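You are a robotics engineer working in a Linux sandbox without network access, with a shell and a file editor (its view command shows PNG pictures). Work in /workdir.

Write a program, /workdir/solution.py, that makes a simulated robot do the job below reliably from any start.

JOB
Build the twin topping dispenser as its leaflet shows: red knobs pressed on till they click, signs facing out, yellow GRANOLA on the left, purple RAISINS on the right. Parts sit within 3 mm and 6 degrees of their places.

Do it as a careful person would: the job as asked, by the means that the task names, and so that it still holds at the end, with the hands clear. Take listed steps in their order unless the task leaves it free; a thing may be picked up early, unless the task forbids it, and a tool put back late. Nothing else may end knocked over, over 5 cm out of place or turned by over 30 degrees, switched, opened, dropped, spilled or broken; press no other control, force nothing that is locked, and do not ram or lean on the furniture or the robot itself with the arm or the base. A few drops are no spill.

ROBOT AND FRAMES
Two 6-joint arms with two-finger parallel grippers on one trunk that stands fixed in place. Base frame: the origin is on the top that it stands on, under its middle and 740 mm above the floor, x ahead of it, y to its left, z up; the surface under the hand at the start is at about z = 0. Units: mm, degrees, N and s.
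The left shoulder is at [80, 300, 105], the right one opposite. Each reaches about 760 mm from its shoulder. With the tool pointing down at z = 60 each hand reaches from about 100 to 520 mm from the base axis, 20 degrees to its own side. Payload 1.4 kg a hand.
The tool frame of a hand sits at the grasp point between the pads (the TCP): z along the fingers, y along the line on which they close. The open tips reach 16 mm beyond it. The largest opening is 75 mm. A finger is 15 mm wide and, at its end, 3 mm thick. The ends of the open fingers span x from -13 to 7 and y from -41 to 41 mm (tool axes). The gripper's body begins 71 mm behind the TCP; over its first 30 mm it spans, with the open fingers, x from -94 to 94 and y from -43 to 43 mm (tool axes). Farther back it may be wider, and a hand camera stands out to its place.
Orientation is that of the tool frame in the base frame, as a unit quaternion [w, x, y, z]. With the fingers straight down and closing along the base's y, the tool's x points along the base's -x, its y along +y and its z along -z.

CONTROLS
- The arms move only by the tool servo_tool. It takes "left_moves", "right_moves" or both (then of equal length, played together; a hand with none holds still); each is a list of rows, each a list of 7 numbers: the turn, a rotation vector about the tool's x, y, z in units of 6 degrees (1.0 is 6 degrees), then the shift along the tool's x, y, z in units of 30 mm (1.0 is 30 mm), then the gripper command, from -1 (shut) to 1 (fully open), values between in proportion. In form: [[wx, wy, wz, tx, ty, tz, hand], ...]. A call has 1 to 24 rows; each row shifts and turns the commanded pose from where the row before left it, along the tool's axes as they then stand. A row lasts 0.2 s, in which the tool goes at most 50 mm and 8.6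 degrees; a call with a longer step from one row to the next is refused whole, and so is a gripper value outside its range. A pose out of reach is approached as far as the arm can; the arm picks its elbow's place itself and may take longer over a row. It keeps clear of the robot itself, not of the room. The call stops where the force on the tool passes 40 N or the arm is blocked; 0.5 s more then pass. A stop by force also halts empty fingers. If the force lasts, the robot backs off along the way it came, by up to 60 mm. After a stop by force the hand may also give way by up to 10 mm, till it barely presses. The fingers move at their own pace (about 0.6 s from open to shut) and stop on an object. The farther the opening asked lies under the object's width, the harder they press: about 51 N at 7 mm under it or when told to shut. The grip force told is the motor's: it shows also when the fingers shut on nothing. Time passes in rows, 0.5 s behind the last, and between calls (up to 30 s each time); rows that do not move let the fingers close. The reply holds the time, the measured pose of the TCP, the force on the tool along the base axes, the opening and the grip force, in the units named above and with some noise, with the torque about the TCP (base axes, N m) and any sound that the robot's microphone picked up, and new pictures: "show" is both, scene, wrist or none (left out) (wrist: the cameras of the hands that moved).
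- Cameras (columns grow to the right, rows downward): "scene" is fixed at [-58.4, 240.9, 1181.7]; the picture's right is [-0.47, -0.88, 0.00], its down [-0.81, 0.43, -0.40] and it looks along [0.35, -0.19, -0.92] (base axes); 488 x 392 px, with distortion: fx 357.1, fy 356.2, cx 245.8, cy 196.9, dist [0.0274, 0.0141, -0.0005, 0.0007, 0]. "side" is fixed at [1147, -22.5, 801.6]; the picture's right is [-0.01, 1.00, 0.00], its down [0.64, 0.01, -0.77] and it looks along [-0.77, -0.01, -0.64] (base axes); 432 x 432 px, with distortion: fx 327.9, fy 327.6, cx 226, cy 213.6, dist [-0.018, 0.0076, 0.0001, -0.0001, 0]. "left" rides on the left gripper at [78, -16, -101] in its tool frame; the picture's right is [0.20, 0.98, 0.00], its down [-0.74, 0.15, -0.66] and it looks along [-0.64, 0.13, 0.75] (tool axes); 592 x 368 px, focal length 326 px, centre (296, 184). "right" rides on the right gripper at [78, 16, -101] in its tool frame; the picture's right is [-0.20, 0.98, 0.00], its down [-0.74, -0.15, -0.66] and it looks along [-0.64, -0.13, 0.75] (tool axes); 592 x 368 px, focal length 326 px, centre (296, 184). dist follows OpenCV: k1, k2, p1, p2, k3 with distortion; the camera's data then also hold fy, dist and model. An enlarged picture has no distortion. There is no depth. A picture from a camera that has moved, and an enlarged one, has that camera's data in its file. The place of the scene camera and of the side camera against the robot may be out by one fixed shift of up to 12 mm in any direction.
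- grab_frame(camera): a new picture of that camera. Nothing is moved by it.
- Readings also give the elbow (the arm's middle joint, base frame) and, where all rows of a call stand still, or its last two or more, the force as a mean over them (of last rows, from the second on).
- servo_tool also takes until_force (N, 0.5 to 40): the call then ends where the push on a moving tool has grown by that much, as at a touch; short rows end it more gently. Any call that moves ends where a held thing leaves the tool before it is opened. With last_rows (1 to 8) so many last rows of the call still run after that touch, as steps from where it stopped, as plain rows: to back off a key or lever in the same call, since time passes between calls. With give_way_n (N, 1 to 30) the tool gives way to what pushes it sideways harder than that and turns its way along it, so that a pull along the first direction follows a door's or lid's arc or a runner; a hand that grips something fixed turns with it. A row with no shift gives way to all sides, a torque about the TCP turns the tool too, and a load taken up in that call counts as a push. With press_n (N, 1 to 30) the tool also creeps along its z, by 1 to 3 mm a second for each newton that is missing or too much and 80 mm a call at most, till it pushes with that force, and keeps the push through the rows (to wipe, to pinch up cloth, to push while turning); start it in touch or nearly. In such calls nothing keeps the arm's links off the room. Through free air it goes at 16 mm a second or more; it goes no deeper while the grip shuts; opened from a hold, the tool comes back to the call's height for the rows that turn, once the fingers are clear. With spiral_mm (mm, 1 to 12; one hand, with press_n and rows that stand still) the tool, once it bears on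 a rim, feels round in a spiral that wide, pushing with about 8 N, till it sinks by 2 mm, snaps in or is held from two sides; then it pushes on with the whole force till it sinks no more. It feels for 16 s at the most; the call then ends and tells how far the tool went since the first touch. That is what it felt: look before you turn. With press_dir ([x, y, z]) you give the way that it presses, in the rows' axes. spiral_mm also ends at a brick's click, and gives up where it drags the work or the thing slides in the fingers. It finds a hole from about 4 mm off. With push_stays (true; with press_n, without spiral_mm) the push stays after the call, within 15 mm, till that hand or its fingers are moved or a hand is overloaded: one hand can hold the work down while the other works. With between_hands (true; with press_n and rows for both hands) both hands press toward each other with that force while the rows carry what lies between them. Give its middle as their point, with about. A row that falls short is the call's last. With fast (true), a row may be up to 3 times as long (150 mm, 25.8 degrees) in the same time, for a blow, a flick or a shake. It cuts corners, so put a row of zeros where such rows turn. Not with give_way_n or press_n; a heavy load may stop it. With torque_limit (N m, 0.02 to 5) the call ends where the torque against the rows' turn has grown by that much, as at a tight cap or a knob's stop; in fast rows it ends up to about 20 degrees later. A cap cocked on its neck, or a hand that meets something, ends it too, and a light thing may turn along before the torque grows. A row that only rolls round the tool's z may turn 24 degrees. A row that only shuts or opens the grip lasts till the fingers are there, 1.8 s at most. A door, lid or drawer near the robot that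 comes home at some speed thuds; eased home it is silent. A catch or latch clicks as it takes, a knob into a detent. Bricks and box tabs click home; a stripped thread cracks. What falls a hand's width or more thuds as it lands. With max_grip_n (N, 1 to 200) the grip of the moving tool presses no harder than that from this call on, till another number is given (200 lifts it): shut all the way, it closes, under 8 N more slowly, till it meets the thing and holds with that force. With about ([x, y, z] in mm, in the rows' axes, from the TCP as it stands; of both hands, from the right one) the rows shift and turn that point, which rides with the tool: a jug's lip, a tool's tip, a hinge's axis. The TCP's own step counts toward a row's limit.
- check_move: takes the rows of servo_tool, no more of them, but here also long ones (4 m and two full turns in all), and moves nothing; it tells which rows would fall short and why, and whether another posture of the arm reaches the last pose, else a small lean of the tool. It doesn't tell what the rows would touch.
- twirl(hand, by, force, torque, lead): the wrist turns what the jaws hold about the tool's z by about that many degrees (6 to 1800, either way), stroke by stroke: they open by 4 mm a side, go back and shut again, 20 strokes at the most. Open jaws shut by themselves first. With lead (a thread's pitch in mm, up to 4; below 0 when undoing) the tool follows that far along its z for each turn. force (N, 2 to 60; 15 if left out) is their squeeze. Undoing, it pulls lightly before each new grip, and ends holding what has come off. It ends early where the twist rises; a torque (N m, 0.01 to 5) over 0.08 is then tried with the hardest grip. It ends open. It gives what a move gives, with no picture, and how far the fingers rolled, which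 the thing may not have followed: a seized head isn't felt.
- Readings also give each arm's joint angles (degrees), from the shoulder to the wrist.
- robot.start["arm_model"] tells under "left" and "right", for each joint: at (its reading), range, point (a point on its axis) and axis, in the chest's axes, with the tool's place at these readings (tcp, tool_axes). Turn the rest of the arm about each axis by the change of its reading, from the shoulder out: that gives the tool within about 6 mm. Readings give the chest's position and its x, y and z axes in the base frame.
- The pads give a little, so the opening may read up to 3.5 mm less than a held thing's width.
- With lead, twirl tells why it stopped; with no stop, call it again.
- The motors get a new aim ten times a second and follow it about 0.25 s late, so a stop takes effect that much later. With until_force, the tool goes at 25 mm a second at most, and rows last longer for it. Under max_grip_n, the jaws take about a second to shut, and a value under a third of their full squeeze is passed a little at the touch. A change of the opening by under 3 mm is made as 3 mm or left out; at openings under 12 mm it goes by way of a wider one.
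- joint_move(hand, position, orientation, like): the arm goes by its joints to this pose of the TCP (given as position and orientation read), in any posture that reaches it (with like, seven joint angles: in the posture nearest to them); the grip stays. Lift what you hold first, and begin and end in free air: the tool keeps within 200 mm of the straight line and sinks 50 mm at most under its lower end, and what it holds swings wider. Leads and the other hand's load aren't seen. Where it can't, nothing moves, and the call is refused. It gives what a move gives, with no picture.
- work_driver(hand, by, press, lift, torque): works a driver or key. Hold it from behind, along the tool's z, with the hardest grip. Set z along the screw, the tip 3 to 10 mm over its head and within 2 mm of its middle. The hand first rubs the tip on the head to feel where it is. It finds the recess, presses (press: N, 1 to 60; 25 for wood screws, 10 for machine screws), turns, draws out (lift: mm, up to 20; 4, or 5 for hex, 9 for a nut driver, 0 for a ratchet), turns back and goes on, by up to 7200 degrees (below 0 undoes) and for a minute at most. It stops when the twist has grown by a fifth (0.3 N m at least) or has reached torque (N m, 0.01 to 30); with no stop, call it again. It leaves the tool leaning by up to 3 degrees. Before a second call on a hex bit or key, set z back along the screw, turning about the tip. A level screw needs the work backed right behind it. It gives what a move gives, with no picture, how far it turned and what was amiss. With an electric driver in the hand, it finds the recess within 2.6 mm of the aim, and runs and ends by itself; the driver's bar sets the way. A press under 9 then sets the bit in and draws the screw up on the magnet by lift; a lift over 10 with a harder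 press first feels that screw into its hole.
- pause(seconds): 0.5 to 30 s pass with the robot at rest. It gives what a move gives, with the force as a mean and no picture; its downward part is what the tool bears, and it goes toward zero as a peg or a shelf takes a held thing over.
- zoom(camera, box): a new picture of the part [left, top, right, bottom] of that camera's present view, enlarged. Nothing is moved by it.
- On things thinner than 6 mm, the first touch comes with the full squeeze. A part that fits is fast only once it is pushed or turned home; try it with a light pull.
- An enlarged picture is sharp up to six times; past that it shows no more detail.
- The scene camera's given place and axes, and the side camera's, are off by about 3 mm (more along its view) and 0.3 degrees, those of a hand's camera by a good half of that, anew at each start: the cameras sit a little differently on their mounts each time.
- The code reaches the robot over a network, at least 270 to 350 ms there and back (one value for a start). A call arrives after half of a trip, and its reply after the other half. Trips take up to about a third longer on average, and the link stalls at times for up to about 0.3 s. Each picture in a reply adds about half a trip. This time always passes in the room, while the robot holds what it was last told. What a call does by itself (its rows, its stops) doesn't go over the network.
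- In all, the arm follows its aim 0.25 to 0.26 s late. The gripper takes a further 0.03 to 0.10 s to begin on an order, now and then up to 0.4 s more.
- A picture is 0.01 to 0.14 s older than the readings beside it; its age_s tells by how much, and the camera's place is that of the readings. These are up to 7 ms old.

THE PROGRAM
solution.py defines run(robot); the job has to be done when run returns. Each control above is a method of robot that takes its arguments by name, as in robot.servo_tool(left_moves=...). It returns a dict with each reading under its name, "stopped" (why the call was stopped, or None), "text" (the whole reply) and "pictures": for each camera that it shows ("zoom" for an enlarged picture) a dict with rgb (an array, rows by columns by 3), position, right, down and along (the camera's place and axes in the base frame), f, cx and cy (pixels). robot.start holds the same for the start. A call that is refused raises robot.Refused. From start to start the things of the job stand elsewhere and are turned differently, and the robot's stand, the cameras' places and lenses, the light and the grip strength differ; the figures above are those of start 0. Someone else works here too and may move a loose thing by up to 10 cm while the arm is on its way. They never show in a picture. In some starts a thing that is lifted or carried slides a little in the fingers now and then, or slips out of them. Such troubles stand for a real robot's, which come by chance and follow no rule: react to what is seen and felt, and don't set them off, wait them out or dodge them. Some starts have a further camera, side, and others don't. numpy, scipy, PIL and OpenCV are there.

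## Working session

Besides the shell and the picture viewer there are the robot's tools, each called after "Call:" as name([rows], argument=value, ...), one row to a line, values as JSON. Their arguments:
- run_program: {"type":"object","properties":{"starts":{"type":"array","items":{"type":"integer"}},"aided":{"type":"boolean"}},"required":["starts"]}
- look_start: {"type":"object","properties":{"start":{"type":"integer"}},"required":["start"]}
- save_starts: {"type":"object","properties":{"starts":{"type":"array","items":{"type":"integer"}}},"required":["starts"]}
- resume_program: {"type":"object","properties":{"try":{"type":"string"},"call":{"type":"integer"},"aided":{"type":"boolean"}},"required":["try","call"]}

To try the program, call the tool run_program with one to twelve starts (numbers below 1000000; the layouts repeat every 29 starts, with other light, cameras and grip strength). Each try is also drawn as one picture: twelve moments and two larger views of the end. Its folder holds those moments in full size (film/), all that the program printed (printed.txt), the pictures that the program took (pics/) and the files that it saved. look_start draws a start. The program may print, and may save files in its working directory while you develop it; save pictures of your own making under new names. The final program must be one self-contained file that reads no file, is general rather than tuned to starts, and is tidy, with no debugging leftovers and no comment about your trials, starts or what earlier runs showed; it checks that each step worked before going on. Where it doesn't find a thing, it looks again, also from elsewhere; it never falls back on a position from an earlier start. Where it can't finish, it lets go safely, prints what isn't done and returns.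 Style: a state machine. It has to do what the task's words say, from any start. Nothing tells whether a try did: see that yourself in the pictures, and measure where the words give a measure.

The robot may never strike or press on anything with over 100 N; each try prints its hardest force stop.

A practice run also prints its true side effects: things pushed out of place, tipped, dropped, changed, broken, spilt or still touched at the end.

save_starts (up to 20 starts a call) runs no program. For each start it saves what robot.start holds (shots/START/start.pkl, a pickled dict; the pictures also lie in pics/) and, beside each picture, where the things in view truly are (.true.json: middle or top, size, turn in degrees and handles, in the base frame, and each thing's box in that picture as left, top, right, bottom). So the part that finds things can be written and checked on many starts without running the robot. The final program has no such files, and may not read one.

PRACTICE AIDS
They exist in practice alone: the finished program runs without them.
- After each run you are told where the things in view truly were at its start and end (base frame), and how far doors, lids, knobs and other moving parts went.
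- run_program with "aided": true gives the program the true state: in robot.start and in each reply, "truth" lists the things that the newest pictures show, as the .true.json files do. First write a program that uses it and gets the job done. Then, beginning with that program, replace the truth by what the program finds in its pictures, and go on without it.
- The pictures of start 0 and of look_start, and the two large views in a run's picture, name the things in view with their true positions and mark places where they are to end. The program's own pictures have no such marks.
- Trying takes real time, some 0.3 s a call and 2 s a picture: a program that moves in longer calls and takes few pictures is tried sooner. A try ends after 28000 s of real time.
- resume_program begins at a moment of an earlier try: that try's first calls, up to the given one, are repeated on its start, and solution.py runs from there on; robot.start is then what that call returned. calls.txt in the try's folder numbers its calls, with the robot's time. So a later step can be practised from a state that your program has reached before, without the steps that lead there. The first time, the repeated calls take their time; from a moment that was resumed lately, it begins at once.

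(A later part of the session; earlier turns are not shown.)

```bash
cd /workdir && cat src/h_plan.py
```

```text
# ---------------------------------------------------------------- room, routes and holds

ROOMY = 45.0
CLUTTER_HEIGHT = 170.0
STAND_OFF = 28.0
LIFT = np.array(downward((20, 10, 5)), float)
VIA_POSTURES = np.array([(-10, 85, 60), (-15, 68, 55), (-25, 55, 45), (10, 55, 55), (-45, 92, 75)], float)


def ball_gaps(balls, others):
    """For each ball, the gap to the nearest of the other balls."""
    a, b = balls[..., :3], others[..., :3]
    square = (a ** 2).sum(-1)[..., None] - 2 * a @ np.swapaxes(b, -1, -2) + (b ** 2).sum(-1)[..., None, :]
    return (np.sqrt(np.maximum(square, 0)) - others[..., None, :, 3]).min(-1) - balls[..., 3]


def thing_gaps(balls, things):
    """For each ball, the gap to the nearest of the things, up to ROOMY."""
    rows = balls.reshape(-1, 4)
    gap, size = np.full(len(rows), ROOMY), (rows[:, :3] ** 2).sum(1)
    for thing in things:
        middle = thing.middle
        near = np.flatnonzero(size - 2 * rows[:, :3] @ middle + middle @ middle < (thing.shape.radius + ROOMY + rows[:, 3]) ** 2)
        if len(near):
            distance = thing.shape.distance(apply(inv(thing.pose), rows[near, :3]))
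            gap[near] = np.minimum(gap[near], distance - rows[near, 3])
    return gap.reshape(balls.shape[:-1])


def skin_balls(shape):
    return np.c_[shape.skin, np.zeros(len(shape.skin))]


def backward(tools, out=Z):
    """The direction in which an open hand comes away from a hold."""
    return unit(out - tools[..., :3, 2])


def lifted(q, via, share):
    """Postures with the shoulder, elbow and wrist bent by a share toward those of a via."""
    return q + share * np.isin(range(6), (1, 2, 3)) * (np.r_[0, via, 0, 0] - q)


def spare(width, letting_go=False):
    """The opening with which a hand comes to or leaves a thing of this width."""
    return np.clip(width + (9 if letting_go else 18), NARROWEST, WIDEST)


class Chart:
    """Where the scene camera has seen bare table, and where something unknown of up to CLUTTER_HEIGHT."""

    LOW, CELL, SIZE = np.array([-400.0, -1200.0]), 4.0, (400, 600)
    UNSEEN, BARE, TAKEN = range(3)

    def __init__(self, camera):
        self.camera, self.cells = camera, np.full(self.SIZE, self.UNSEEN, np.uint8)
        self.measure()

    def measure(self):
        taken = np.uint8(self.cells == self.TAKEN)
        bulky = cv2.morphologyEx(taken, cv2.MORPH_OPEN, cv2.getStructuringElement(cv2.MORPH_ELLIPSE, (11, 11)))
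        self.distances = {name: self.CELL * cv2.distanceTransform(np.uint8(free), cv2.DIST_L2, 3).clip(0, 999)
                          for name, free in dict(taken=taken == 0, bulky=bulky == 0, doubtful=self.cells == self.BARE).items()}

    def update(self, view, things):
        """What the robot hides in this view stays as it was."""
        own = np.zeros(view.sight.shape, np.uint8)
        for thing in things:
            outline = view.project(apply(thing.pose, thing.shape.hull))[0]
            cv2.fillConvexPoly(own, cv2.convexHull(outline.round().astype(np.int32)), 1)
        own, robot = cv2.dilate(own, np.ones((13, 13))), cv2.dilate(np.uint8(view.sight < 9999), np.ones((21, 21)))
        known = robot | own
        levels = cv2.GaussianBlur(view.levels(), (0, 0), 1.0)
        slope = np.hypot(cv2.Sobel(levels, -1, 1, 0), cv2.Sobel(levels, -1, 0, 1)).max(2) / 8
        marks, _ = ndimage.label((slope > max(2.2, 7 * view.grain())) & (known == 0))
        busy = cv2.dilate(np.uint8((np.bincount(marks.ravel()) > 25)[marks] & (marks > 0)), np.ones((7, 7)))
        areas, _ = ndimage.label((busy | known) == 0)
        rim = cv2.dilate(own, np.ones((5, 5))) > own
        touching = np.bincount(areas[rim], minlength=areas.max() + 1) > 20
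        blobs, _ = ndimage.label(~(touching[areas] & (areas > 0)) & (known == 0))
        hugging = np.bincount(blobs[rim], minlength=blobs.max() + 1)
        free = (np.bincount(blobs.ravel()) < 300 + 14 * hugging)[blobs] | (blobs == 0)
        seen = np.uint8(np.where(robot, self.UNSEEN, np.where(free, self.BARE, self.TAKEN)))
        grid = np.dstack([np.moveaxis(np.indices(self.SIZE), 0, -1) * self.CELL + self.LOW, np.zeros(self.SIZE)])
        cells = cv2.remap(seen, np.float32(view.project(grid)[0]), None, cv2.INTER_NEAREST, borderValue=self.TAKEN)
        self.cells = np.where(cells == self.UNSEEN, self.cells, cells)
        self.measure()

    def gaps(self, balls, what="taken"):
        """For each ball, how far it is at least from unknown things, from the bulky ones alone, or from all that is
        doubtful, unseen table included."""
        eye = self.camera.pose[:3, 3]
        scale = eye[2] / np.maximum(eye[2] - balls[..., 2], 100)
        shadow = eye[:2] + (balls[..., :2] - eye[:2]) * scale[..., None]
        i, j = np.moveaxis(np.clip((shadow - self.LOW) / self.CELL + 0.5, 0, np.subtract(self.SIZE, 1)).astype(int), -1, 0)
        aside = self.distances[what][i, j] / scale
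        if what != "doubtful":
            aside = np.maximum(aside, 130 - np.hypot(balls[..., 0] - 60, np.abs(balls[..., 1]) - 300))
        return np.maximum(aside, balls[..., 2] - CLUTTER_HEIGHT) - balls[..., 3]


class Bench:
    """What stands on the table, and how much room that leaves to the arms."""

    def __init__(self, rig):
        self.rig, self.kinds, self.things = rig, make_kinds(), []
        self.random = np.random.default_rng(0)
        self.taboo, self.chart, self.lost, self.busy = [], Chart(rig.cameras["scene"]), [], np.zeros((0, 3))

    def all(self, name):
        return [t for t in self.things if t.kind.name == name]

    @property
    def stand(self):
        return self.all("stand")[0]

    def body_gaps(self, arm, balls):
        """For each posture, the gap between the arm and the rest of the robot, leaving out the other arm."""
        hand, links = balls[..., :-LINK_COUNT:2, :], balls[..., -LINK_COUNT:, :]
        return np.min([ball_gaps(hand, KEEP_OUT).min(-1), ball_gaps(hand, links[..., :len(LINK_BALLS[1]), :]).min(-1) + 3,
                       ball_gaps(links, MAST).min(-1) + 10], axis=0)

    def room(self, arm, q):
        """For each posture, the least gap around the arm and its load as things now stand."""
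        balls = arm.balls(q, arm.opening if arm.load is None else arm.gap)
        other = self.rig.arms[OTHER[arm.name]]
        if arm.load is not None:
            balls = np.concatenate([carry(arm.frames(q)[..., 6, :, :] @ arm.load.local, skin_balls(arm.load.shape)), balls], -2)
        gaps = np.minimum(thing_gaps(balls, [t for t in self.things if t is not arm.load]), balls[..., 2] - balls[..., 3])
        gaps = np.minimum(gaps, np.maximum(self.chart.gaps(balls) + 15, 12))
        neighbour = ball_gaps(balls[..., ::2, :], other.balls(other.q, other.gap)[::2]).min(-1) - 15
        return np.min([gaps.min(-1), self.body_gaps(arm, balls), neighbour], axis=0)

    def shortfall(self, arm, corners, ends, margin):
        """By how much a way misses the margin, which may shrink toward the ends to the room that is there."""
        q = np.vstack([corners[0], paced(arm, corners, 20)])
        if leeway(q).min() < min(leeway(q[[0, -1]]).min(), 2) - 0.5:
            return np.inf
        way = np.cumsum(np.r_[0, np.linalg.norm(np.diff(arm.reading_at(q)[:, :3, 3], axis=0), axis=1)])
        need = np.minimum(np.minimum(ends[0] + margin / 200 * way, ends[1] + margin / 200 * (way[-1] - way)) - 2, margin)
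        return (need - self.room(arm, q)).max()

    def escape(self, arm, start, swing):
        """Grow a tree of small steps out of a tight spot till the way up, and outward by swing degrees, is free."""
        nodes, parents, needs, tried = [start], [0], [min(self.room(arm, start[None])[0] - 1.5, 14)], np.zeros(1)
        for _ in range(40):
            q = np.array(nodes)
            above = lifted(q, VIA_POSTURES[2], 1)
            above[:, 0] = np.clip(above[:, 0] + swing * SIDE[arm.name], -140, 140)
            worth = np.linalg.norm(q - above, axis=1) - 2 * np.array(needs) + 6 * tried + self.random.normal(0, 2, len(q))
            chosen = np.argsort(worth)[:8]
            k = chosen[0]
            if self.shortfall(arm, [q[k], above[k]], (needs[k] + 2, ROOMY), 14) <= 0:
                corners = [above[k]]
                while k:
                    corners.append(q[k])
                    k = parents[k]
                return corners[::-1]
            tried[chosen] += 1
            source = np.repeat(chosen, 10)
            step = self.random.normal(0, (1.6, 1.6, 2, 3.5, 3.5, 5), (len(source), 6)) + 2 * unit(above - q)[source]
            rooms = self.room(arm, q[source] + np.multiply.outer((0.5, 1), step))
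            good = np.flatnonzero((rooms.min(0) > np.array(needs)[source]) & (leeway(q[source] + step) > 1.5))
            nodes += list(q[source[good]] + step[good])
            parents += list(source[good])
            needs += [min(max(needs[source[i]], rooms[1, i] - 5), 14) for i in good]
            tried = np.pad(tried, (0, len(good)))
        return []

    def arch(self, arm, start, goal, margin):
        """The corners of the shortest way over the via postures that keeps the margin, or None."""
        ends = self.room(arm, np.array([start, goal]))
        routes = [[start, goal]]
        for via, a, b in itertools.product(VIA_POSTURES, (0, 0.3, 0.6, 1), (0, 0.3, 0.6, 1)):
            routes += [[start, *(lifted(q, via, share) for q, share in ((start, a), (goal, b)) if share), goal]] * bool(a + b)
        routes.sort(key=lambda corners: np.linalg.norm(np.diff(corners, axis=0), axis=1).sum())
        return next((corners[1:] for corners in routes if self.shortfall(arm, corners, ends, margin) <= 0), None)

    def route(self, arm, goal):
        """Corners in joint space that lead the arm to the goal with room to spare."""
        corners = self.arch(arm, arm.goal, goal, 26)
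        for swing in (0, 40):
            if not corners:
                up, down = ([q, *self.escape(arm, q, swing)] for q in (arm.goal, goal))
                middle = self.arch(arm, up[-1], down[-1], 11)
                corners = middle and up[1:] + middle + down[-2::-1]
        if not corners:
            raise Setback(f"the {arm.name} arm finds no free way")
        return corners

    def viewpoints(self, arm, point, near, far):
        """Postures from which the arm's camera has the point in its picture beyond the fingers, and its places."""
        q = self.random.uniform((-120, -60, 30, -20, -75, -110), (120, 75, 160, 88, 75, 110), (12000, 6))
        cameras = arm.frames(q)[:, 6] @ arm.camera.local
        eyes = cameras[:, :3, 3].copy()
        along, distance = unit(point - eyes), np.linalg.norm(point - eyes, axis=1)
        right = unit(cross(cameras[:, :3, 1], along))
        cameras[:, :3, :3] = np.stack([right, cross(along, right), along], -1)
        aims = np.array([turn(X, -15) @ turn(Y, a) for a in (-22, -11, 0, 11, 22)])
        q = arm.solve(cameras @ aims[np.arange(len(q)) % len(aims)] @ inv(arm.camera.local))
        good = (leeway(q) > 6) & (distance > near) & (distance < far) & (along[:, 2] < -0.05) & (eyes[:, 2] > 70)
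        return q[good], eyes[good]

    def exposure(self, eye, points, balls, but):
        """How many of the points neither the things nor the balls hide from an eye."""
        points = points[~shadowed(eye, points, balls)]
        for thing in self.things:
            if thing is not but and len(points) and shadowed(eye, points, np.r_[thing.middle, thing.shape.radius][None]).any():
                points = points[~thing.shape.hides(*(apply(inv(thing.pose), p) for p in (eye, points)))]
        return len(points)

    def vantage(self, arm, points, near, far, liking, postures=None):
        """The cost of the best posture from which the arm's camera sees the points, and that posture. Liking rates
        the lines of sight; the other arm is to be left room for its postures."""
        other, point = self.rig.arms[OTHER[arm.name]], points.mean(0)
        busy = other.balls(np.array([other.goal] if postures is None else postures), other.gap)
        q, eyes = self.viewpoints(arm, point, near, far)
        frame, eye = point + 40 * np.vstack([np.eye(3), -np.eye(3)]), arm.camera.pose[:3, 3]
        covered = any(f.shape.hides(apply(inv(f.pose), eye), apply(inv(f.pose), frame)).any() for f in arm.fingers)
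        if postures is not None and self.rig.sees(arm.name, frame) > 0.9 and not covered:
            q, eyes = np.vstack([q, arm.goal]), np.vstack([eyes, eye])
        way = np.linalg.norm(q - arm.goal, axis=1)
        cost = np.linalg.norm(eyes - point, axis=1) / far - liking(unit(eyes - point)) + np.minimum(way / 40, 0.6) + way / 400 \
            + np.maximum(150 - SIDE[arm.name] * eyes[:, 1], 0) / 200 * (postures is not None)
        index = np.argsort(cost)[:500]
        index = index[ball_gaps(arm.balls(q[index], arm.gap)[:, ::3], busy.reshape(-1, 4)[::3]).min(1, initial=999) > 75][:200]
        index = index[self.room(arm, q[index]) > 30][:60]
        blockers = np.vstack([busy[-1], FURNITURE])
        costs = [cost[k] - 4 * self.exposure(eyes[k], points, blockers, other.load) / len(points) for k in index]
        return (min(costs), q[index[np.argmin(costs)]]) if costs else (np.inf, arm.goal)

    def base_of(self, kind, station):
        return next((base for base in self.all(kind.base) if base.station == station is not None), None)

    def seat(self, kind, station):
        """Where a part belongs, following the part that it sits on."""
        place, base = self.stand.pose @ shift(STATIONS[station], 0, 0), self.base_of(kind, station)
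        if base is None:
            return place @ kind.seat
        own = base.kind.twin(base.pose, place @ base.kind.seat) @ inv(base.kind.seat)
        step = (apply(own, kind.seat[:3, 3]) - apply(place, kind.seat[:3, 3])) * ((0.5, 0.5, 1) if kind.name == "cover" else 1)
        yaw = 0 if base.kind.name == "wheel" else yaw_of(inv(place) @ own)
        at = apply(place, kind.seat[:3, 3]) + step
        seat = place @ turn(Z, yaw) @ kind.seat
        return moved(seat, at - seat[:3, 3])

    @contextlib.contextmanager
    def supposing(self, thing, station):
        """For a while, take a part to be in its seat."""
        local, thing.pose = thing.local, self.seat(thing.kind, station)
        try:
            yield
        finally:
            thing.local = local

    def free_spots(self, thing, count=7):
        """Spots on the table, far apart, with room for the thing and a hand."""
        grid = np.array([(x, y, 25, 0) for x in range(100, 561, 20) for y in range(-640, 641, 20)], float)
        others = [t for t in self.things if t is not thing]
        size = 0.8 * thing.shape.radius + norm(thing.shape.middle[:2])
        gap = np.min([thing_gaps(grid + (0, 0, 0, size), others), ball_gaps(grid, FURNITURE) - size - 25,
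                      self.chart.gaps(grid, "doubtful") - size - 10], axis=0)
        spots = []
        worth = np.where(gap > min(12, gap.max() - 1), gap, -999)
        worth -= np.maximum(200 - np.linalg.norm(grid[:, None, :2] - self.busy[:, :2], axis=2).min(1, initial=999), 0)
        while len(spots) < count and worth.max() > -500:
            middle = 1 if len(spots) < 4 else 0.1
            spots.append(grid[np.argmax(worth - middle * 0.25 * np.abs(grid[:, 1]) - 0.1 * np.abs(grid[:, 0] - 300)), :2])
            worth[np.linalg.norm(grid[:, :2] - spots[-1], axis=1) < 90] = -999
        return spots


class Site:
    """A place where a thing may be taken or left. For each arm and hold it tells the cost, and the twin pose of the
    thing and the way that suit best."""

    def __init__(self, bench, thing, holds, pose=None, station=None, ways=None):
        kind = thing.kind
        self.bench, self.thing, self.station = bench, thing, station
        self.others = [t for t in bench.things if t is not thing]
        self.pose = pose if station is None else bench.seat(kind, station)
        self.own_ways = ways is None and station is not None
        self.ways = ways = kind.ways if self.own_ways else LIFT if ways is None else ways
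        if station is not None:
            ways = ways @ bench.stand.pose[:3, :3].T
        self.out = unit(ways[0, -3] - ways[0, -2])
        self.lenience = 3.0 * (np.arange(len(holds)) == 0) * thing.carried
        poses, widths, costs = (np.array(c) for c in zip(*holds))
        twin, way, hold = np.indices((len(kind.symmetry), len(ways), len(holds))).reshape(3, -1)
        tools = self.pose @ kind.symmetry[twin] @ poses[hold]
        self.shoving = plan_push(bench, thing, station, 17).cost if self.own_ways and kind.name == "pan" else 0
        extra = 0.5 * costs[hold] + np.array([self.way_cost(w) for w in ways])[way]
        total = np.array([self.rate(arm, tools, widths[hold], ways[way], hold, extra) for arm in bench.rig.arms.values()])
        total = total.reshape(2, -1, len(holds))
        self.cost, best = total.min(1), total.argmin(1)
        self.twin, self.way = kind.symmetry[best // len(ways)], best % len(ways)

    def way_cost(self, way):
        """A high release costs a little and a short one a push; the load has to pass the loose things and start in free air."""
        if not self.own_ways:
            return 0.0
        balls = carry(np.array([moved(self.pose, o) for o in np.linspace(way[0], way[1], 5)]), skin_balls(self.thing.shape))
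        loose = [t for t in self.others if t.parent is None and t is not self.bench.stand]
        gap = min(thing_gaps(balls, loose).min(), thing_gaps(balls[0], self.others).min() + 4,
                  ball_gaps(balls, FURNITURE).min())
        push = 4 + min(self.shoving, 60) if norm(way[-1, :2]) > 8 else 0
        return 0.08 * way[-1, 2] + push + (max(15 - gap, 0) / 8) ** 2 if gap > 4 else np.inf

    def rate(self, arm, tools, widths, ways, holds, extra):
        bench, held = self.bench, moved(tools, ways[:, -1])
        index = np.flatnonzero((tools[:, 2, 2] < 0.3) & np.isfinite(extra))
        index = index[leeway(arm.solve(held[index])) > 2]
        away, offsets = backward(tools[index], self.out), ways[index]
        stops = [moved(held[index], d * away) for d in (0, 12, STAND_OFF)] \
            + [moved(tools[index], offset) for offset in (offsets[:, 0], offsets[:, :2].mean(1), offsets[:, 1], offsets[:, -1])]
        q = arm.solve(np.stack(stops, 1))
        least = leeway(q).min(1)
        sight = apply(inv(arm.mount), (self.pose[:3, 3] - tools[index, :3, 3])[:, None] @ tools[index, :3, :3])[:, 0]
        cost = extra[index] + (np.maximum(16 - least, 0) / 9) ** 2 + (q[:, 0, 5] / 130) ** 2 + (q[:, 0, 4] / 110) ** 2 \
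            + 2 * ramp(np.abs(sight[:, 1]) / sight[:, 2].clip(1), 0.4, 0.8) ** 2
        if self.own_ways and self.thing.kind.name == "knob":
            led = q[:, 0] + arm.bend(q[:, 0], self.pose[:3, 3]) @ bench.stand.pose[:3, :3] @ (26 * THRUST)
            cost += (np.maximum(np.maximum(led - HIGH, LOW - led).max(1), 0) / 7) ** 2 \
                + 5 * ramp(-bench.body_gaps(arm, arm.balls(led, 0.0)), -15, 20)
        for failed in (posture for who, posture in bench.taboo if who is arm):
            cost += 6 * np.exp(-((q - failed) ** 2).sum(-1).min(1) / 15 ** 2)
        opening = np.where(np.arange(len(stops)) < 3, spare(widths[index], self.station is not None)[:, None],
                           np.where(widths[index] > 0, widths[index], NARROWEST)[:, None])
        keep = least > 2
        for part in (slice(0, 1), slice(1, None)):
            if part.start:
                keep &= best_few(np.where(keep, cost, np.inf), holds[index], 6)
            index, q, cost, opening = index[keep], q[keep], cost[keep], opening[keep]
            balls = arm.balls(q[:, part], opening[:, part])
            slack = np.minimum(balls[..., 3], 12) / 2
            gap = (thing_gaps(balls, self.others) - slack).min((1, 2), initial=99)
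            gap = np.minimum(gap, bench.body_gaps(arm, balls).min(1) - 3)
            floor = (balls[..., 2] - balls[..., 3] - slack).min((1, 2), initial=99)
            own = balls[:, :3 - part.start, :-LINK_COUNT]
            local = apply(inv(self.pose), own[..., :3] - ways[index, -1, None, None])
            fits = (self.thing.shape.distance(local) - own[..., 3]).min((1, 2), initial=99) > 0.7
            cost += 0.7 * (np.maximum(8 - gap, 0) / 5) ** 2
            for what, most, start in (("taken", 3, -8), ("bulky", 9, 0)):
                cost += most * ramp(-bench.chart.gaps(balls, what).min((1, 2), initial=99), start, 30)
            lenience = self.lenience[holds[index]]
            keep = (gap + lenience > 0.5) & (floor + lenience > -0.5) & (fits | (lenience > 0))
        total = np.full(len(tools), np.inf)
        total[index[keep]] = cost[keep]
        return total


def best_few(cost, groups, count):
    """Which costs are among the lowest few of their group."""
    order = np.lexsort((cost, groups))
    rank = np.arange(len(order)) - np.searchsorted(groups[order], groups[order])
    return (rank < count)[np.argsort(order)]


class Move:
    """One arm takes a thing with one hold at one site and leaves it at another."""

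    def __init__(self, cost, source, target, side, number, holds):
        self.cost, self.thing, self.target = cost, target.thing, target
        self.arm = list(target.bench.rig.arms.values())[side]
        self.hold, self.width = holds[number][:2]
        self.twin = target.twin[side, number]
        self.way = target.ways[target.way[side, number]]
        if target.own_ways:
            self.twin = self.thing.kind.lean @ self.twin
        if source is not None:
            self.hold, self.twin = source.twin[side, number] @ self.hold, self.twin @ inv(source.twin[side, number])


RELAY_COST = 4.0


def plan_push(bench, thing, station, short):
    """The move in which a hand pushes a pan home."""
    holds, start = thing.kind.pushes, -short - 6
    way = np.array([(0, start, 20), (0, start, 0), (0, start / 2, 0), (0, 0, 0)])
    site = Site(bench, thing, holds, station=station, ways=way[None])
    return Move(site.cost.min(), None, site, *np.unravel_index(site.cost.argmin(), site.cost.shape), holds)


def attitudes_down():
    return np.array([around @ turn(Y, 180 - lean) @ roll for lean in range(5, 78, 12)
                     for around in turns(Z, 18) for roll in turns(Z, 12)])


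def plan_drop(bench, arm):
    """A tool pose in which the load, however it hangs, is as upright as may be and just above a free spot."""
    load, attitudes = arm.load, attitudes_down()
    hang = attitudes @ load.local
    bottom = carry(hang, skin_balls(load.shape))[..., 2].min(1)
    hand = carry(attitudes, arm.hand_balls(arm.gap + 12))
    lowest = np.minimum((hand[..., 2] - hand[..., 3]).min(1) - 2, bottom)
    middles = hang[:, :2, :3] @ load.shape.middle + hang[:, :2, 3]
    tools = np.concatenate([moved(attitudes, np.c_[spot - middles, 2 - lowest]) for spot in bench.free_spots(load)])
    cost = np.resize(0.3 * (bottom - lowest) - 10 * hang[:, 2, 2], len(tools))
    q = arm.solve(np.stack([tools, moved(tools, STAND_OFF * Z)], 1))
    order = np.argsort(cost)
    order = order[leeway(q[order]).min(1) > 5][:300]
    order = order[bench.room(arm, q[order, 1]) > 12]
    if not len(order):
        raise Setback(f"there is no place for the {load.kind.name}")
    return tools[order[0]]


def plan_brace(bench, arm, station, busy):
    """Tool poses, fingertips and forces with which an arm can hold the stand down clear of the busy balls, the best first."""
    spots = np.array([(x, y, 85) for x in (-116, 0, 116) for y in (-22, 10, 42)] + [(x, -68, 9) for x in (-120, 0, 120)], float)
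    worth = (1 - 0.55 * ramp(np.abs(spots[:, 0] - 1.5 * STATIONS[station]), 0, 230)) * (1 - 0.3 * ramp(spots[:, 1], 0, 50))
    attitudes = attitudes_down()
    fingers = carry(attitudes, arm.hand_balls(0.0)[:2 * len(FINGER_BALLS)])
    lowest = fingers[np.arange(len(fingers)), np.argmin(fingers[..., 2] - fingers[..., 3], axis=1)]
    spot, attitude = np.indices((len(spots), len(attitudes))).reshape(2, -1)
    tips = apply(bench.stand.pose, spots)[spot]
    tools = moved(attitudes[attitude], tips - lowest[attitude, :3] + lowest[attitude, 3:] * Z)
    q = arm.solve(np.stack([moved(tools, 9 * Z), moved(tools, STAND_OFF * Z)], 1))
    index = np.flatnonzero(leeway(q).min(1) > 4)
    bend = -arm.bend(q[index, 0], tips[index])[..., 2]
    force = np.minimum(22 / np.abs(bend).max(1), 25)
    led = q[index, 0] + 1.4 * force[:, None] * bend
    cost = (np.maximum(10 - leeway(led), 0) / 6) ** 2 + (q[index, 0, 5] / 130) ** 2 - worth[spot[index]] * force / 4
    order = np.argsort(cost)
    order = order[(cost[order] < -0.5) & (leeway(led[order]) > 1)]
    for part in np.array_split(order, len(order) // 40 + 1):
        for postures in (led, q[index, 0], q[index, 1]):
            part = part[ball_gaps(arm.balls(postures[part], 0.0)[:, ::2], busy[::2]).min(1, initial=99) > 28]
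        part = part[np.all(bench.room(arm, q[index[part]]) > (6.5, 10), axis=1)]
        part = part[bench.body_gaps(arm, arm.balls(led[part], 0.0)) > 0]
        if len(part):
            yield tools[index[part[0]]], tips[index[part[0]]], force[part[0]]


def plan_move(bench, thing, station, carrier=None, width=None, patience=6.0):
    """The first move that brings the thing to its seat, by way of the table if it has to be taken anew.
    With no station, the move that puts it on a free spot."""
    holds = thing.kind.holds if carrier is None else [(inv(thing.local), width, 0.0)]
    source = Site(bench, thing, holds, thing.pose) if carrier is None else None
    taking = source.cost if source else np.array([[0 if arm is carrier else np.inf] for arm in bench.rig.arms.values()])

    def best_move(target, rest):
        total = taking + target.cost[:, :len(taking.T)] + rest
        return Move(total.min(), source, target, *np.unravel_index(total.argmin(), total.shape), holds)

    def spots():
        return [Site(bench, thing, holds, flat(x, y, yaw) @ rest) for x, y in bench.free_spots(thing)
                for rest in (thing.kind.rests if thing.tumbled else thing.kind.perches) for period in [thing.kind.period(rest)]
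                for yaw in np.arange(0, period - 1, 45 if period > 180 else 30)]

    if station is None:
        return min((best_move(site, 0) for site in spots()), key=lambda move: move.cost)
    seat = Site(bench, thing, holds, station=station)
    direct = best_move(seat, 0)
    penalty = RELAY_COST * (1 + thing.relays + (thing.kind.name in SIGNS))
    if direct.cost < patience + penalty - RELAY_COST or np.isinf(taking).all():
        return direct
    if carrier is not None:
        holds = holds + thing.kind.holds
        seat = Site(bench, thing, holds, station=station)
    relays = spots()
    costs = np.array([site.cost.ravel() for site in relays])
    rest = (costs + seat.cost.ravel()).min(1) + penalty
    hops = np.array([(costs + row).min(1) for row in costs]) + penalty
    for _ in range(2):
        rest = np.minimum(rest, (hops + rest).min(1))
    return min([direct] + [best_move(site, value) for site, value in zip(relays, rest)], key=lambda move: move.cost)


def plan_rescue(bench):
    """A move for a sign or cover that the hoppers, once in their seats, would shut off from both hands; or None."""
    def cost(thing):
        return Site(bench, thing, thing.kind.holds, thing.pose).cost.min()

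    hoppers, bench.busy = bench.all("hopper"), bench.stand.middle[None]
    for thing in [t for name in (*SIGNS, "cover") for t in bench.all(name) if t.parent is None and not t.relays]:
        with bench.supposing(hoppers[0], 0), bench.supposing(hoppers[-1], 1):
            later = cost(thing)
        if later > 2 * RELAY_COST:
            move = plan_move(bench, thing, None)
            if move.cost < later - RELAY_COST:
                return move
    bench.busy = np.zeros((0, 3))
    return None


def plan_clearing(bench, plan, cost, thing, station):
    """A move that takes away the loose part which makes a plan cost so much, or None."""
    bench.busy = np.array([thing.middle, apply(bench.seat(thing.kind, station), thing.shape.middle)])
    options = []
    loose = [t for t in bench.things if t.parent is None or t.kind.name == "cover" and thing.parent is not None]
    for blocker in [t for t in loose if t is not thing and t.kind.holds and t.relays < 3]:
        if np.linalg.norm(bench.busy - blocker.middle, axis=1).min() < 150 + blocker.shape.radius:
            things, bench.things = bench.things, [t for t in bench.things if t is not blocker]
            eased, bench.things = plan().cost, things
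            if eased + 2 * RELAY_COST < cost:
                move = plan_move(bench, blocker, None)
                options.append((eased + move.cost + 2 * RELAY_COST, move))
    total, move = min(options, key=lambda pair: pair[0], default=(np.inf, None))
    return move if total < cost else None
```

```bash
cd /workdir && cat src/i_sight.py; cat /tmp/d3.py /tmp/d2.py
```

```text
# ---------------------------------------------------------------- finding things and keeping track of them

TABLE_LOW, TABLE_HIGH = np.array([-60.0, -840.0]), np.array([760.0, 840.0])
ON_TABLE = (0.05, 0.05, 2.5, 2.0, 2.0, 0.05)
SHIFTED = (0.05, 0.05, 7, 7, 7, 0.05)
IN_HAND = (1.2, 2.0, 1.2, 1.0, 0.5, 1.0)
SLID = (1.5, 14, 1.5, 4, 0.5, 5)
SEATED = (0.7, 0.7, 1.5, 1.0, 1.0, 1.0)
ASKEW = (4, 4, 4, 2, 2, 6)
PINNED = (0.05, 0.05, 0.05, 0.3, 0.3, 0.3)
FOUND, PRESENT, BEARING, PROOF = 0.72, 0.17, 0.23, 0.4
CONVINCING = {"stand": 0.26, "pan": 0.26, "rack": 0.3, "hopper": 0.2, "leaflet": 0.2}


class Lost(Setback):
    def __init__(self, thing):
        super().__init__(f"the {thing.kind.name} isn't where it was")
        self.thing = thing


def table_points(step):
    """Points of the table that an arm can reach."""
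    points = np.mgrid[TABLE_LOW[0]:TABLE_HIGH[0]:step, TABLE_LOW[1]:TABLE_HIGH[1]:step, 0:1].reshape(3, -1).T
    return points[np.hypot(points[:, 0] - 60, np.abs(points[:, 1]) - 300) < 730]


class Search:
    """Slides a shape's edges and colour over the table as one view shows it, block by block and level by level."""

    LEVEL, BLOCK, RIM = 15.0, 420.0, 270.0

    def __init__(self, view, cell):
        self.view, self.cell, self.layers, self.maps = view, cell, {}, {}
        self.low = TABLE_LOW - self.RIM
        self.grid = np.moveaxis(np.mgrid[tuple(slice(a, b, cell) for a, b in zip(self.low, TABLE_HIGH + 2 * self.RIM))], 0, -1)

    def layer(self, level, channel):
        """Edges of one direction, or one tint, as they would lie at the height of a level."""
        if level not in self.maps:
            pixels, depth = self.view.project(np.dstack([self.grid, np.full(self.grid.shape[:2], level * self.LEVEL)]))
            pixels = np.where(depth[..., None] > 20, pixels, -9).clip(-9, 9999).round().astype(np.int16)
            blocked = cv2.remap(self.view.sight, pixels, None, cv2.INTER_NEAREST) < depth
            self.maps[level] = np.where(blocked[..., None], np.int16(-9), pixels)
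        if (level, channel) not in self.layers:
            if isinstance(channel, str):
                colours = cv2.remap(cv2.blur(self.view.rgb, (3, 3)), self.maps[level], None, cv2.INTER_NEAREST)
                layer = 100 * self.view.likeness(colours, channel) * (self.maps[level][..., 0] >= 0)
            else:
                image = self.view.edge_maps(3 if self.cell < 4 else 5)[channel]
                layer = cv2.remap(image.view(np.uint8), self.maps[level], None, cv2.INTER_NEAREST).view(np.int8)
            self.layers[level, channel] = layer.astype(np.int8)
        return self.layers[level, channel]

    def tally(self, points, channels, count):
        """The mean over the points of their layers, for each shift of them within a block."""
        eye = self.view.camera.pose[:3, 3]
        levels = np.round(points[:, 2] / self.LEVEL).astype(int)
        slid = eye + (points - eye) * ((eye[2] - levels * self.LEVEL) / (eye[2] - points[:, 2]))[:, None]
        cells = np.round((slid[:, :2] - self.low) / self.cell).astype(int) - count // 2
        total = np.zeros((count, count), np.int16)
        for (i, j), level, channel in zip(cells.clip(0, np.array(self.grid.shape[:2]) - count).tolist(), levels.tolist(), channels):
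            total += self.layer(level, channel)[i:i + count, j:j + count]
        return total / np.float32(100 * len(points))

    def candidates(self, kind, rests):
        """Likely poses, the best first."""
        shape, view, found = kind.shape, self.view, []
        size = min(self.BLOCK, 0.4 * view.camera.pose[2, 3])
        count = int(size / self.cell) + 2
        middles = np.unique((table_points(40)[view.shows(table_points(40)), :2] - TABLE_LOW) // size, axis=0)
        for (x, y), rest in itertools.product(TABLE_LOW + (middles + 0.5) * size, rests):
            period = kind.period(rest)
            yaws = np.linspace(0, period, int(np.radians(period) * shape.radius / (2.0 * self.cell)) + 1, endpoint=False)
            best, best_yaw = np.full((count, count), -1, np.float32), np.zeros((count, count))
            for yaw in yaws if period > 20 else [0]:
                node = Node(flat(x, y, yaw) @ rest, shape=shape)
                index = facing_edges(view, node, shape.radius * view.f / (9 * norm(view.camera.pose[:3, 3] - (x, y, 0))))
                eye = apply(inv(node.pose), view.camera.pose[:3, 3])
                index = index[~shape.hides(eye, shape.points[index] + 0.3 * shape.out[index])]
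                if len(index) < 8:
                    continue
                points, _, normal, _ = edge_geometry(view, node, index[np.argsort(shape.rank[index])[:90]])
                inside, around = apply(node.pose, shape.inner[:14]), view.surroundings(node)
                variety = min(0.4 + 4 * np.linalg.eigvalsh(normal.T @ normal / len(normal))[0], 1)
                score = variety * self.tally(points, direction_bins(normal).tolist(), count) \
                    + 0.35 * (self.tally(inside, [shape.tint] * 14, count) - self.tally(around, [shape.tint] * 14, count))
                best_yaw[score > best] = yaw
                best = np.maximum(best, score)
            peaks = (best == ndimage.maximum_filter(best, int(shape.radius / self.cell / 2) + 3)) & (best > 0.15)
            found += [(best[i, j], flat(x + (i - count // 2) * self.cell, y + (j - count // 2) * self.cell, best_yaw[i, j]) @ rest)
                      for i, j in np.argwhere(peaks)]
        return sorted(found, key=lambda pair: -pair[0])


class Sight:
    """Fits the things on the bench to what the cameras show."""

    def __init__(self, bench):
        self.bench, self.rig, self.belief = bench, bench.rig, bench.rig.belief
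        self.views, self.overview, self.phantoms = [], None, []

    def hiders(self, but=None):
        return [t for t in self.bench.things if t is not but] + [f for arm in self.rig.arms.values() for f in arm.fingers]

    def middles(self):
        return np.array([t.middle for t in self.bench.things])

    def missing(self):
        return [name for name, count in STOCK.items() if len(self.bench.all(name)) < count]

    def trial(self, views, kind, pose, spread, about, but=None):
        """Fit a thing of that kind near a pose, with the cameras as they are."""
        belief, node = Belief(), Node(pose, shape=kind.shape)
        belief.doubt(node, spread, about=about)
        fit = Fit(belief, views, [node], self.hiders(but))
        fit.align(views[0], [node])
        return node, fit.refine()

    def find(self, view):
        """Add what the view shows of the missing things. Those that were there before may have fallen over."""
        searches = {}
        for name in self.missing():
            kind = self.bench.kinds[name]
            if name == "rack":
                signs = [t for t in self.bench.things if t.kind.name in SIGNS and t.parent is None]
                poses = [(0.5, sign.pose @ shift(0, y, -4)) for sign in signs for y in (-26, 26)]
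            else:
                cell = 6.0 if kind.shape.radius > 120 else 3.0
                fallen = kind.rests[1:] * any(t.kind is kind and t.proven for t in self.bench.lost)
                poses = searches.setdefault(cell, Search(view, cell)).candidates(kind, [kind.delivered, *fallen])
            rated = [self.rate(view, kind, *pair) for pair in [p for p in poses[:80] if self.plausible(view, kind, p[1])][:8]]
            for worth, pose in sorted(rated, key=lambda pair: -pair[0]):
                if worth * self.disfavour(pose) > FOUND * kind.clarity ** 0.5 and name in self.missing() and self.plausible(view, kind, pose):
                    self.add(kind, pose)

    def disfavour(self, pose):
        """Less is expected of a spot for each find there that came to nothing."""
        return 0.8 ** sum(norm(pose[:2, 3] - spot) < 30 for spot in self.phantoms)

    def convinces(self, thing):
        least = CONVINCING.get(thing.kind.name, 0.42) * self.disfavour(thing.pose)
        return self.rate(self.views[0], thing.kind, 0, thing.pose, thing)[0] > least

    def reconsider(self, view, thing):
        """A thing that fell may lie on another side than it seemed from afar."""
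        kind = thing.kind
        near = [pose for _, pose in Search(view, 3.0).candidates(kind, kind.rests) if norm(apply(pose, kind.shape.middle) - thing.middle) < 35]
        rated = [self.rate(view, kind, 0, pose, thing) for pose in (thing.pose, *near[:10])]
        thing.lie_at(max(rated, key=lambda pair: pair[0])[1])
        thing.fell = False
        self.unsettle(thing)

    def add(self, kind, pose):
        """Put a thing on the bench; a lost one of its kind comes back with all that rides on it."""
        thing = next((t for t in self.bench.lost if t.kind is kind), None) or Thing(kind, pose)
        if thing in self.bench.lost:
            self.bench.lost.remove(thing)
            thing.fell = len(kind.rests) > 1
            if kind.name == "stand":
                pose = min((pose @ look for look in kind.looks), key=lambda T: apart(T, thing.pose)[1])
            if kind.name in SIGNS and pose[2, 2] < 0.9:
                pose = min(pose, pose @ hinged(kind.shape.middle, Y, 180), key=lambda T: apart(T, thing.pose)[0])
        thing.lie_at(pose)
        thing.proven = False
        self.bench.things.append(thing)
        self.unsettle(thing)

    def forget(self, thing):
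        if thing in self.bench.things:
            self.bench.things.remove(thing)
            self.bench.lost.append(thing)
            self.phantoms += [thing.pose[:2, 3]] * (not thing.proven)
        thing.station = None

    def rate(self, view, kind, score, pose, but=None):
        """How well a thing of that kind can be made to fit near a pose, in edges and colour, and the pose that does."""
        tries = [self.trial([view], kind, pose @ look, (0.05, 0.05, 3, 3, 3, 0.05), shift(pose[:3, 3]), but)
                 for look in kind.looks]
        node, fit = max(tries, key=lambda pair: pair[1].support[pair[0]])
        support = fit.support[node] * min(fit.seen[node] / max(20, 0.4 * kind.shape.radius), 1)
        tint = view.tint_of(node, self.hiders(but))
        return (score + support) * (0.3 + 0.7 * ramp(tint, 0.1, 0.6 if kind.shape.tint in HUES else 0.3)), node.pose

    def plausible(self, view, kind, pose):
        """The leaflet faces the robot, a part has table around it, and nothing lies within another thing."""
        if kind.name == "leaflet" and pose[:3, 1] @ pose[:3, 3] < 0:
            return False
        if kind.holds and np.hypot(pose[0, 3] - 60, abs(pose[1, 3]) - 300) > 700:
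            return False
        if kind.holds and view.share(view.surroundings(Node(pose, shape=kind.shape)), "grey", []) < 0.35:
            return False
        balls, middle = carry(pose, skin_balls(kind.shape)), apply(pose, kind.shape.middle)
        others = [t for t in self.bench.things if not {kind.name, t.kind.name} <= {"rack", *SIGNS} and t.parent not in self.bench.lost]
        inside = [np.all(np.abs(apply(inv(t.pose), middle) - t.shape.middle) < (t.shape.upper - t.shape.lower) / 2)
                  for t in others if t.kind.name not in ("stand", "pan")]
        return not any(inside) and thing_gaps(balls, others).min() > -0.5 and ball_gaps(balls, self.rig.blockers(None)).min() > -25

    def fit(self, views):
        fit = Fit(self.belief, views, self.bench.things, self.hiders())
        for view in views:
            fit.align(view, self.bench.things)
        return fit.refine((10, 5, 3))

    def audit(self, views, thing):
        """Add the views' evidence for each way round that a loose thing might be to what earlier ones gave,
        and turn it if another way leads."""
        looks = thing.kind.looks
        if len(looks) == 1 or thing.station is not None or any(t.parent is thing for t in self.bench.things):
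            return
        spread = PINNED if thing.kind.holds else ON_TABLE
        trials = [self.trial(views, thing.kind, thing.pose @ look, spread, shift(thing.middle), thing) for look in looks]
        votes = thing.votes + np.array([fit.evidence(node) for node, fit in trials])
        best = votes.argmax() if votes.max() > votes[0] + 6 else 0
        thing.votes = np.roll(votes, -best)
        if best:
            thing.pose = trials[best][0].pose
            self.unsettle(thing)

    def lettering(self, camera, sign):
        """Which face of a sign a camera has before it (-1 front, 1 back), and how many times streakier than its plain
        top its middle is. That is None if the face doesn't show well."""
        line = unit(apply(inv(sign.pose), self.rig.cameras[camera].pose[:3, 3]) - sign.shape.middle)
        face = np.sign(line[1])
        points = apply(sign.pose, np.array([(x, 2.2 * face, z) for z in range(14, 32) for x in np.arange(-18, 18, 0.25)]))
        view = self.rig.view(camera, apply(sign.pose, 1.5 * sign.shape.hull - 0.5 * sign.shape.middle))
        if view is None or abs(line[1]) < 0.4 or len(unhidden(view, points[::6], self.hiders(sign))) < 0.9 * len(points[::6]):
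            return face, None
        pixels = np.float32(view.project(points)[0]).reshape(18, -1, 2)
        rows = cv2.remap(view.levels(), pixels, None, cv2.INTER_LINEAR, borderMode=cv2.BORDER_REPLICATE).mean(2)
        streaks = (ndimage.gaussian_filter1d(rows, 1.5) - ndimage.gaussian_filter1d(rows, 7)).std(1)
        return face, np.sort(streaks[:8])[-3] / (np.median(streaks[11:]) + 0.5)

    def doubts(self, thing):
        """The frame in which a thing may have moved, by how much it usually has, and by how much at worst."""
        if thing.parent is None:
            return shift(thing.pose[:3, 3]), ON_TABLE, SHIFTED
        if thing.carried:
            return thing.parent.pose @ shift(PAD), IN_HAND, SLID
        return shift(thing.middle), SEATED, ASKEW

    def unsettle(self, thing):
        about, usual, _ = self.doubts(thing)
        self.belief.doubt(thing, usual, about=about)

    def follow_stand(self, fit):
        """A push may have slid the stand. Gives the fit, or a new one with the stand where it is found nearby."""
        for stand in self.bench.all("stand"):
            if fit.seen[stand] > 60 and fit.support[stand] < 0.33:
                fit.undo()
                views = sorted(fit.views, key=lambda view: -len(visible_edges(view, stand, self.hiders(), 8)))
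                node, trial = self.trial(views, stand.kind, stand.pose, SHIFTED, shift(stand.pose[:3, 3]), stand)
                if trial.support[node] > fit.support[stand] + 0.12:
                    stand.pose = node.pose
                    self.unsettle(stand)
                return self.fit(fit.views)
        return fit

    def study(self, views, suspect=None):
        """Fit all things to the views. Gives the fit and, if the suspect rather seems to have been shifted, the
        change that this takes."""
        fit, change = self.follow_stand(self.fit(views)), None
        if suspect is not None:
            about, _, worst = self.doubts(suspect)
            floor = -np.inf if suspect.station is None else self.bench.seat(suspect.kind, suspect.station)[2, 3] - 2
            best = 1.1 * fit.evidence(suspect) + 1.5
            for misfit in suspect.kind.misfits[:None if isinstance(suspect.parent, Thing) else 1]:
                node, trial = self.trial(views, suspect.kind, suspect.pose @ misfit, worst, about, suspect)
                if trial.evidence(node) > best and node.pose[2, 3] > floor:
                    way, angle = apart(node.pose, suspect.pose)
                    best, change = trial.evidence(node), inv(suspect.pose) @ node.pose if way > 1.5 or angle > 2 else None
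        return fit, change

    def look(self, thing, arm, afar=False):
        """Look at a thing with an arm's camera and, if wanted or needed, with the others that see it."""
        for each in self.bench.things:
            about, usual, _ = self.doubts(each)
            self.belief.doubt(each, np.multiply(usual, 0.2 if usual is IN_HAND else 0.04), 1.0, about)
        views = self.views = [self.rig.view(arm.name)]
        if not afar:
            fit, change = self.study(views, thing)
            if change is None and fit.evidence(thing) > 7:
                return self.conclude(fit, thing)
            fit.undo()
        points = apply(thing.pose, thing.shape.skin)
        frame = np.vstack([points, thing.middle + 48 * np.vstack([np.eye(3), -np.eye(3)])])
        shares = {c: self.rig.sees(c, points) for c in self.rig.cameras if c != arm.name}
        views += filter(None, [self.rig.view(c, frame) for c in sorted(shares, key=lambda c: -shares[c])[:2] if shares[c] > 0.3])
        fit, change = self.study(views, thing)
        if change is not None:
            fit.undo()
            thing.local = thing.local @ change
            self.unsettle(thing)
            fit = self.fit(views)
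        if thing.carried and len(views) > 1 and self.cross_check(views[1:], thing):
            fit = self.fit(views)
        return self.conclude(fit, thing)

    def cross_check(self, views, load):
        """One edge of a thin part is easily taken for the next, and its own hand's camera hardly tells how far off
        the work is. Shift the hand if the views from the side ask for that, and tell whether they did."""
        (here, tied), (there, free) = (self.trial(views, load.kind, load.pose, spread, shift(load.middle), load)
                                       for spread in (PINNED, np.multiply(PINNED, 10)))
        if free.evidence(there) < 1.15 * tied.evidence(here) + 3:
            return False
        hand = load.parent
        hand.pose = moved(hand.pose, apply(there.pose, load.shape.middle) - load.middle)
        self.belief.doubt(hand, WOBBLE, 1.0)
        self.unsettle(load)
        return True

    def conclude(self, fit, thing):
        """The thing and the stand have to be there. Other things that don't show where they should are to be proven anew."""
        for each, least in ((thing, 15), *((stand, 60) for stand in self.bench.all("stand"))):
            if fit.seen[each] > least and fit.support[each] < PRESENT * each.kind.clarity:
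                fit.undo()
                raise Lost(each)
        for each in fit.things:
            bears = each.station is not None and each.kind.name in BASES
            floor = BEARING if bears else PRESENT * (each.parent is None and each.kind.clarity == 1)
            each.proven &= each is thing or fit.seen[each] < 60 + 140 * bears or fit.support[each] >= floor
        self.accept(fit)
        self.audit(fit.views, thing)
        return fit

    def accept(self, fit):
        """Take a fit to close views for good. It proves the things that it shows clearly."""
        fit.accept()
        for thing in fit.things:
            thing.proven |= fit.seen[thing] > 25 and fit.support[thing] > PROOF * thing.kind.clarity and not thing.fell

    def chart(self):
        self.bench.chart.update(self.overview, self.bench.things)
exec(open('/workdir/tools/ld.py').read())
job,views,sus=load_look('035_start41',130);s=job.sight;stand=job.bench.stand;p=stand.pose
print(p[:3,3],yaw_of(p))
for k,v in enumerate(views):
    for vs in ([v],[v]+[w for w in views if w is not v]):
        n,f=s.trial(vs,stand.kind,p,SHIFTED,shift(p[:3,3]),stand)
        print(k,len(visible_edges(v,stand,s.hiders(),8)),f.seen[n],round(f.support[n],2),(n.pose[:3,3]-p[:3,3]).round(1),round(yaw_of(n.pose),1))
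exec(open('/workdir/tools/ld.py').read())
job=load('/workdir/runs/035_start59/job696.pkl');bench=b=job.bench
A, arm = job.move.arm, job.other(job.move.arm);station=job.station
lead = A.bend(A.goal, job.move.thing.middle) @ b.stand.pose[:3, :3] @ THRUST
busy = A.balls(A.goal + np.outer((0, 18, 36), lead), A.gap).reshape(-1, 4)
arm.opening=0
import inspect
src=open('/workdir/src/h_plan.py').read();src=src[src.index('    spots = np.array([(x, y, 85)'):src.index('    for part in np.array_split')]
import textwrap;exec(textwrap.dedent(src))
print(len(index),len(order))
g=np.min([ball_gaps(arm.balls(p[order],0.)[:,::2],busy[::2]).min(1) for p in (led,q[index,0],q[index,1])],0)
r=b.room(arm,q[index[order]]);bg=b.body_gaps(arm,arm.balls(led[order],0.))
print((g>28).sum(),np.sort(g)[-5:],(r>(6.5,10)).all(1).sum(),(bg>0).sum())
k=np.argsort(-g)[:5];print(g[k],r[k],bg[k],spots[spot[index[order[k]]]],q[index[order[k]],0].round())
B=arm.balls(q[index[order[k[0]]],0],0.);gg=ball_gaps(B,busy);print(gg.argmin(),len(B),B[gg.argmin()],busy[ball_gaps(busy,B).argmin()],ball_gaps(busy,B).argmin()//len(B))
job=load('/workdir/runs/035_start36/job64.pkl');b=job.bench
for t in b.all('pan')[:1]:
    for st in (0,1):
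        t0=time.time();m=plan_push(b,t,st,17);print(st,m.cost,m.hold[:3,3],m.hold[:3,2],m.arm.name,time.time()-t0)
```

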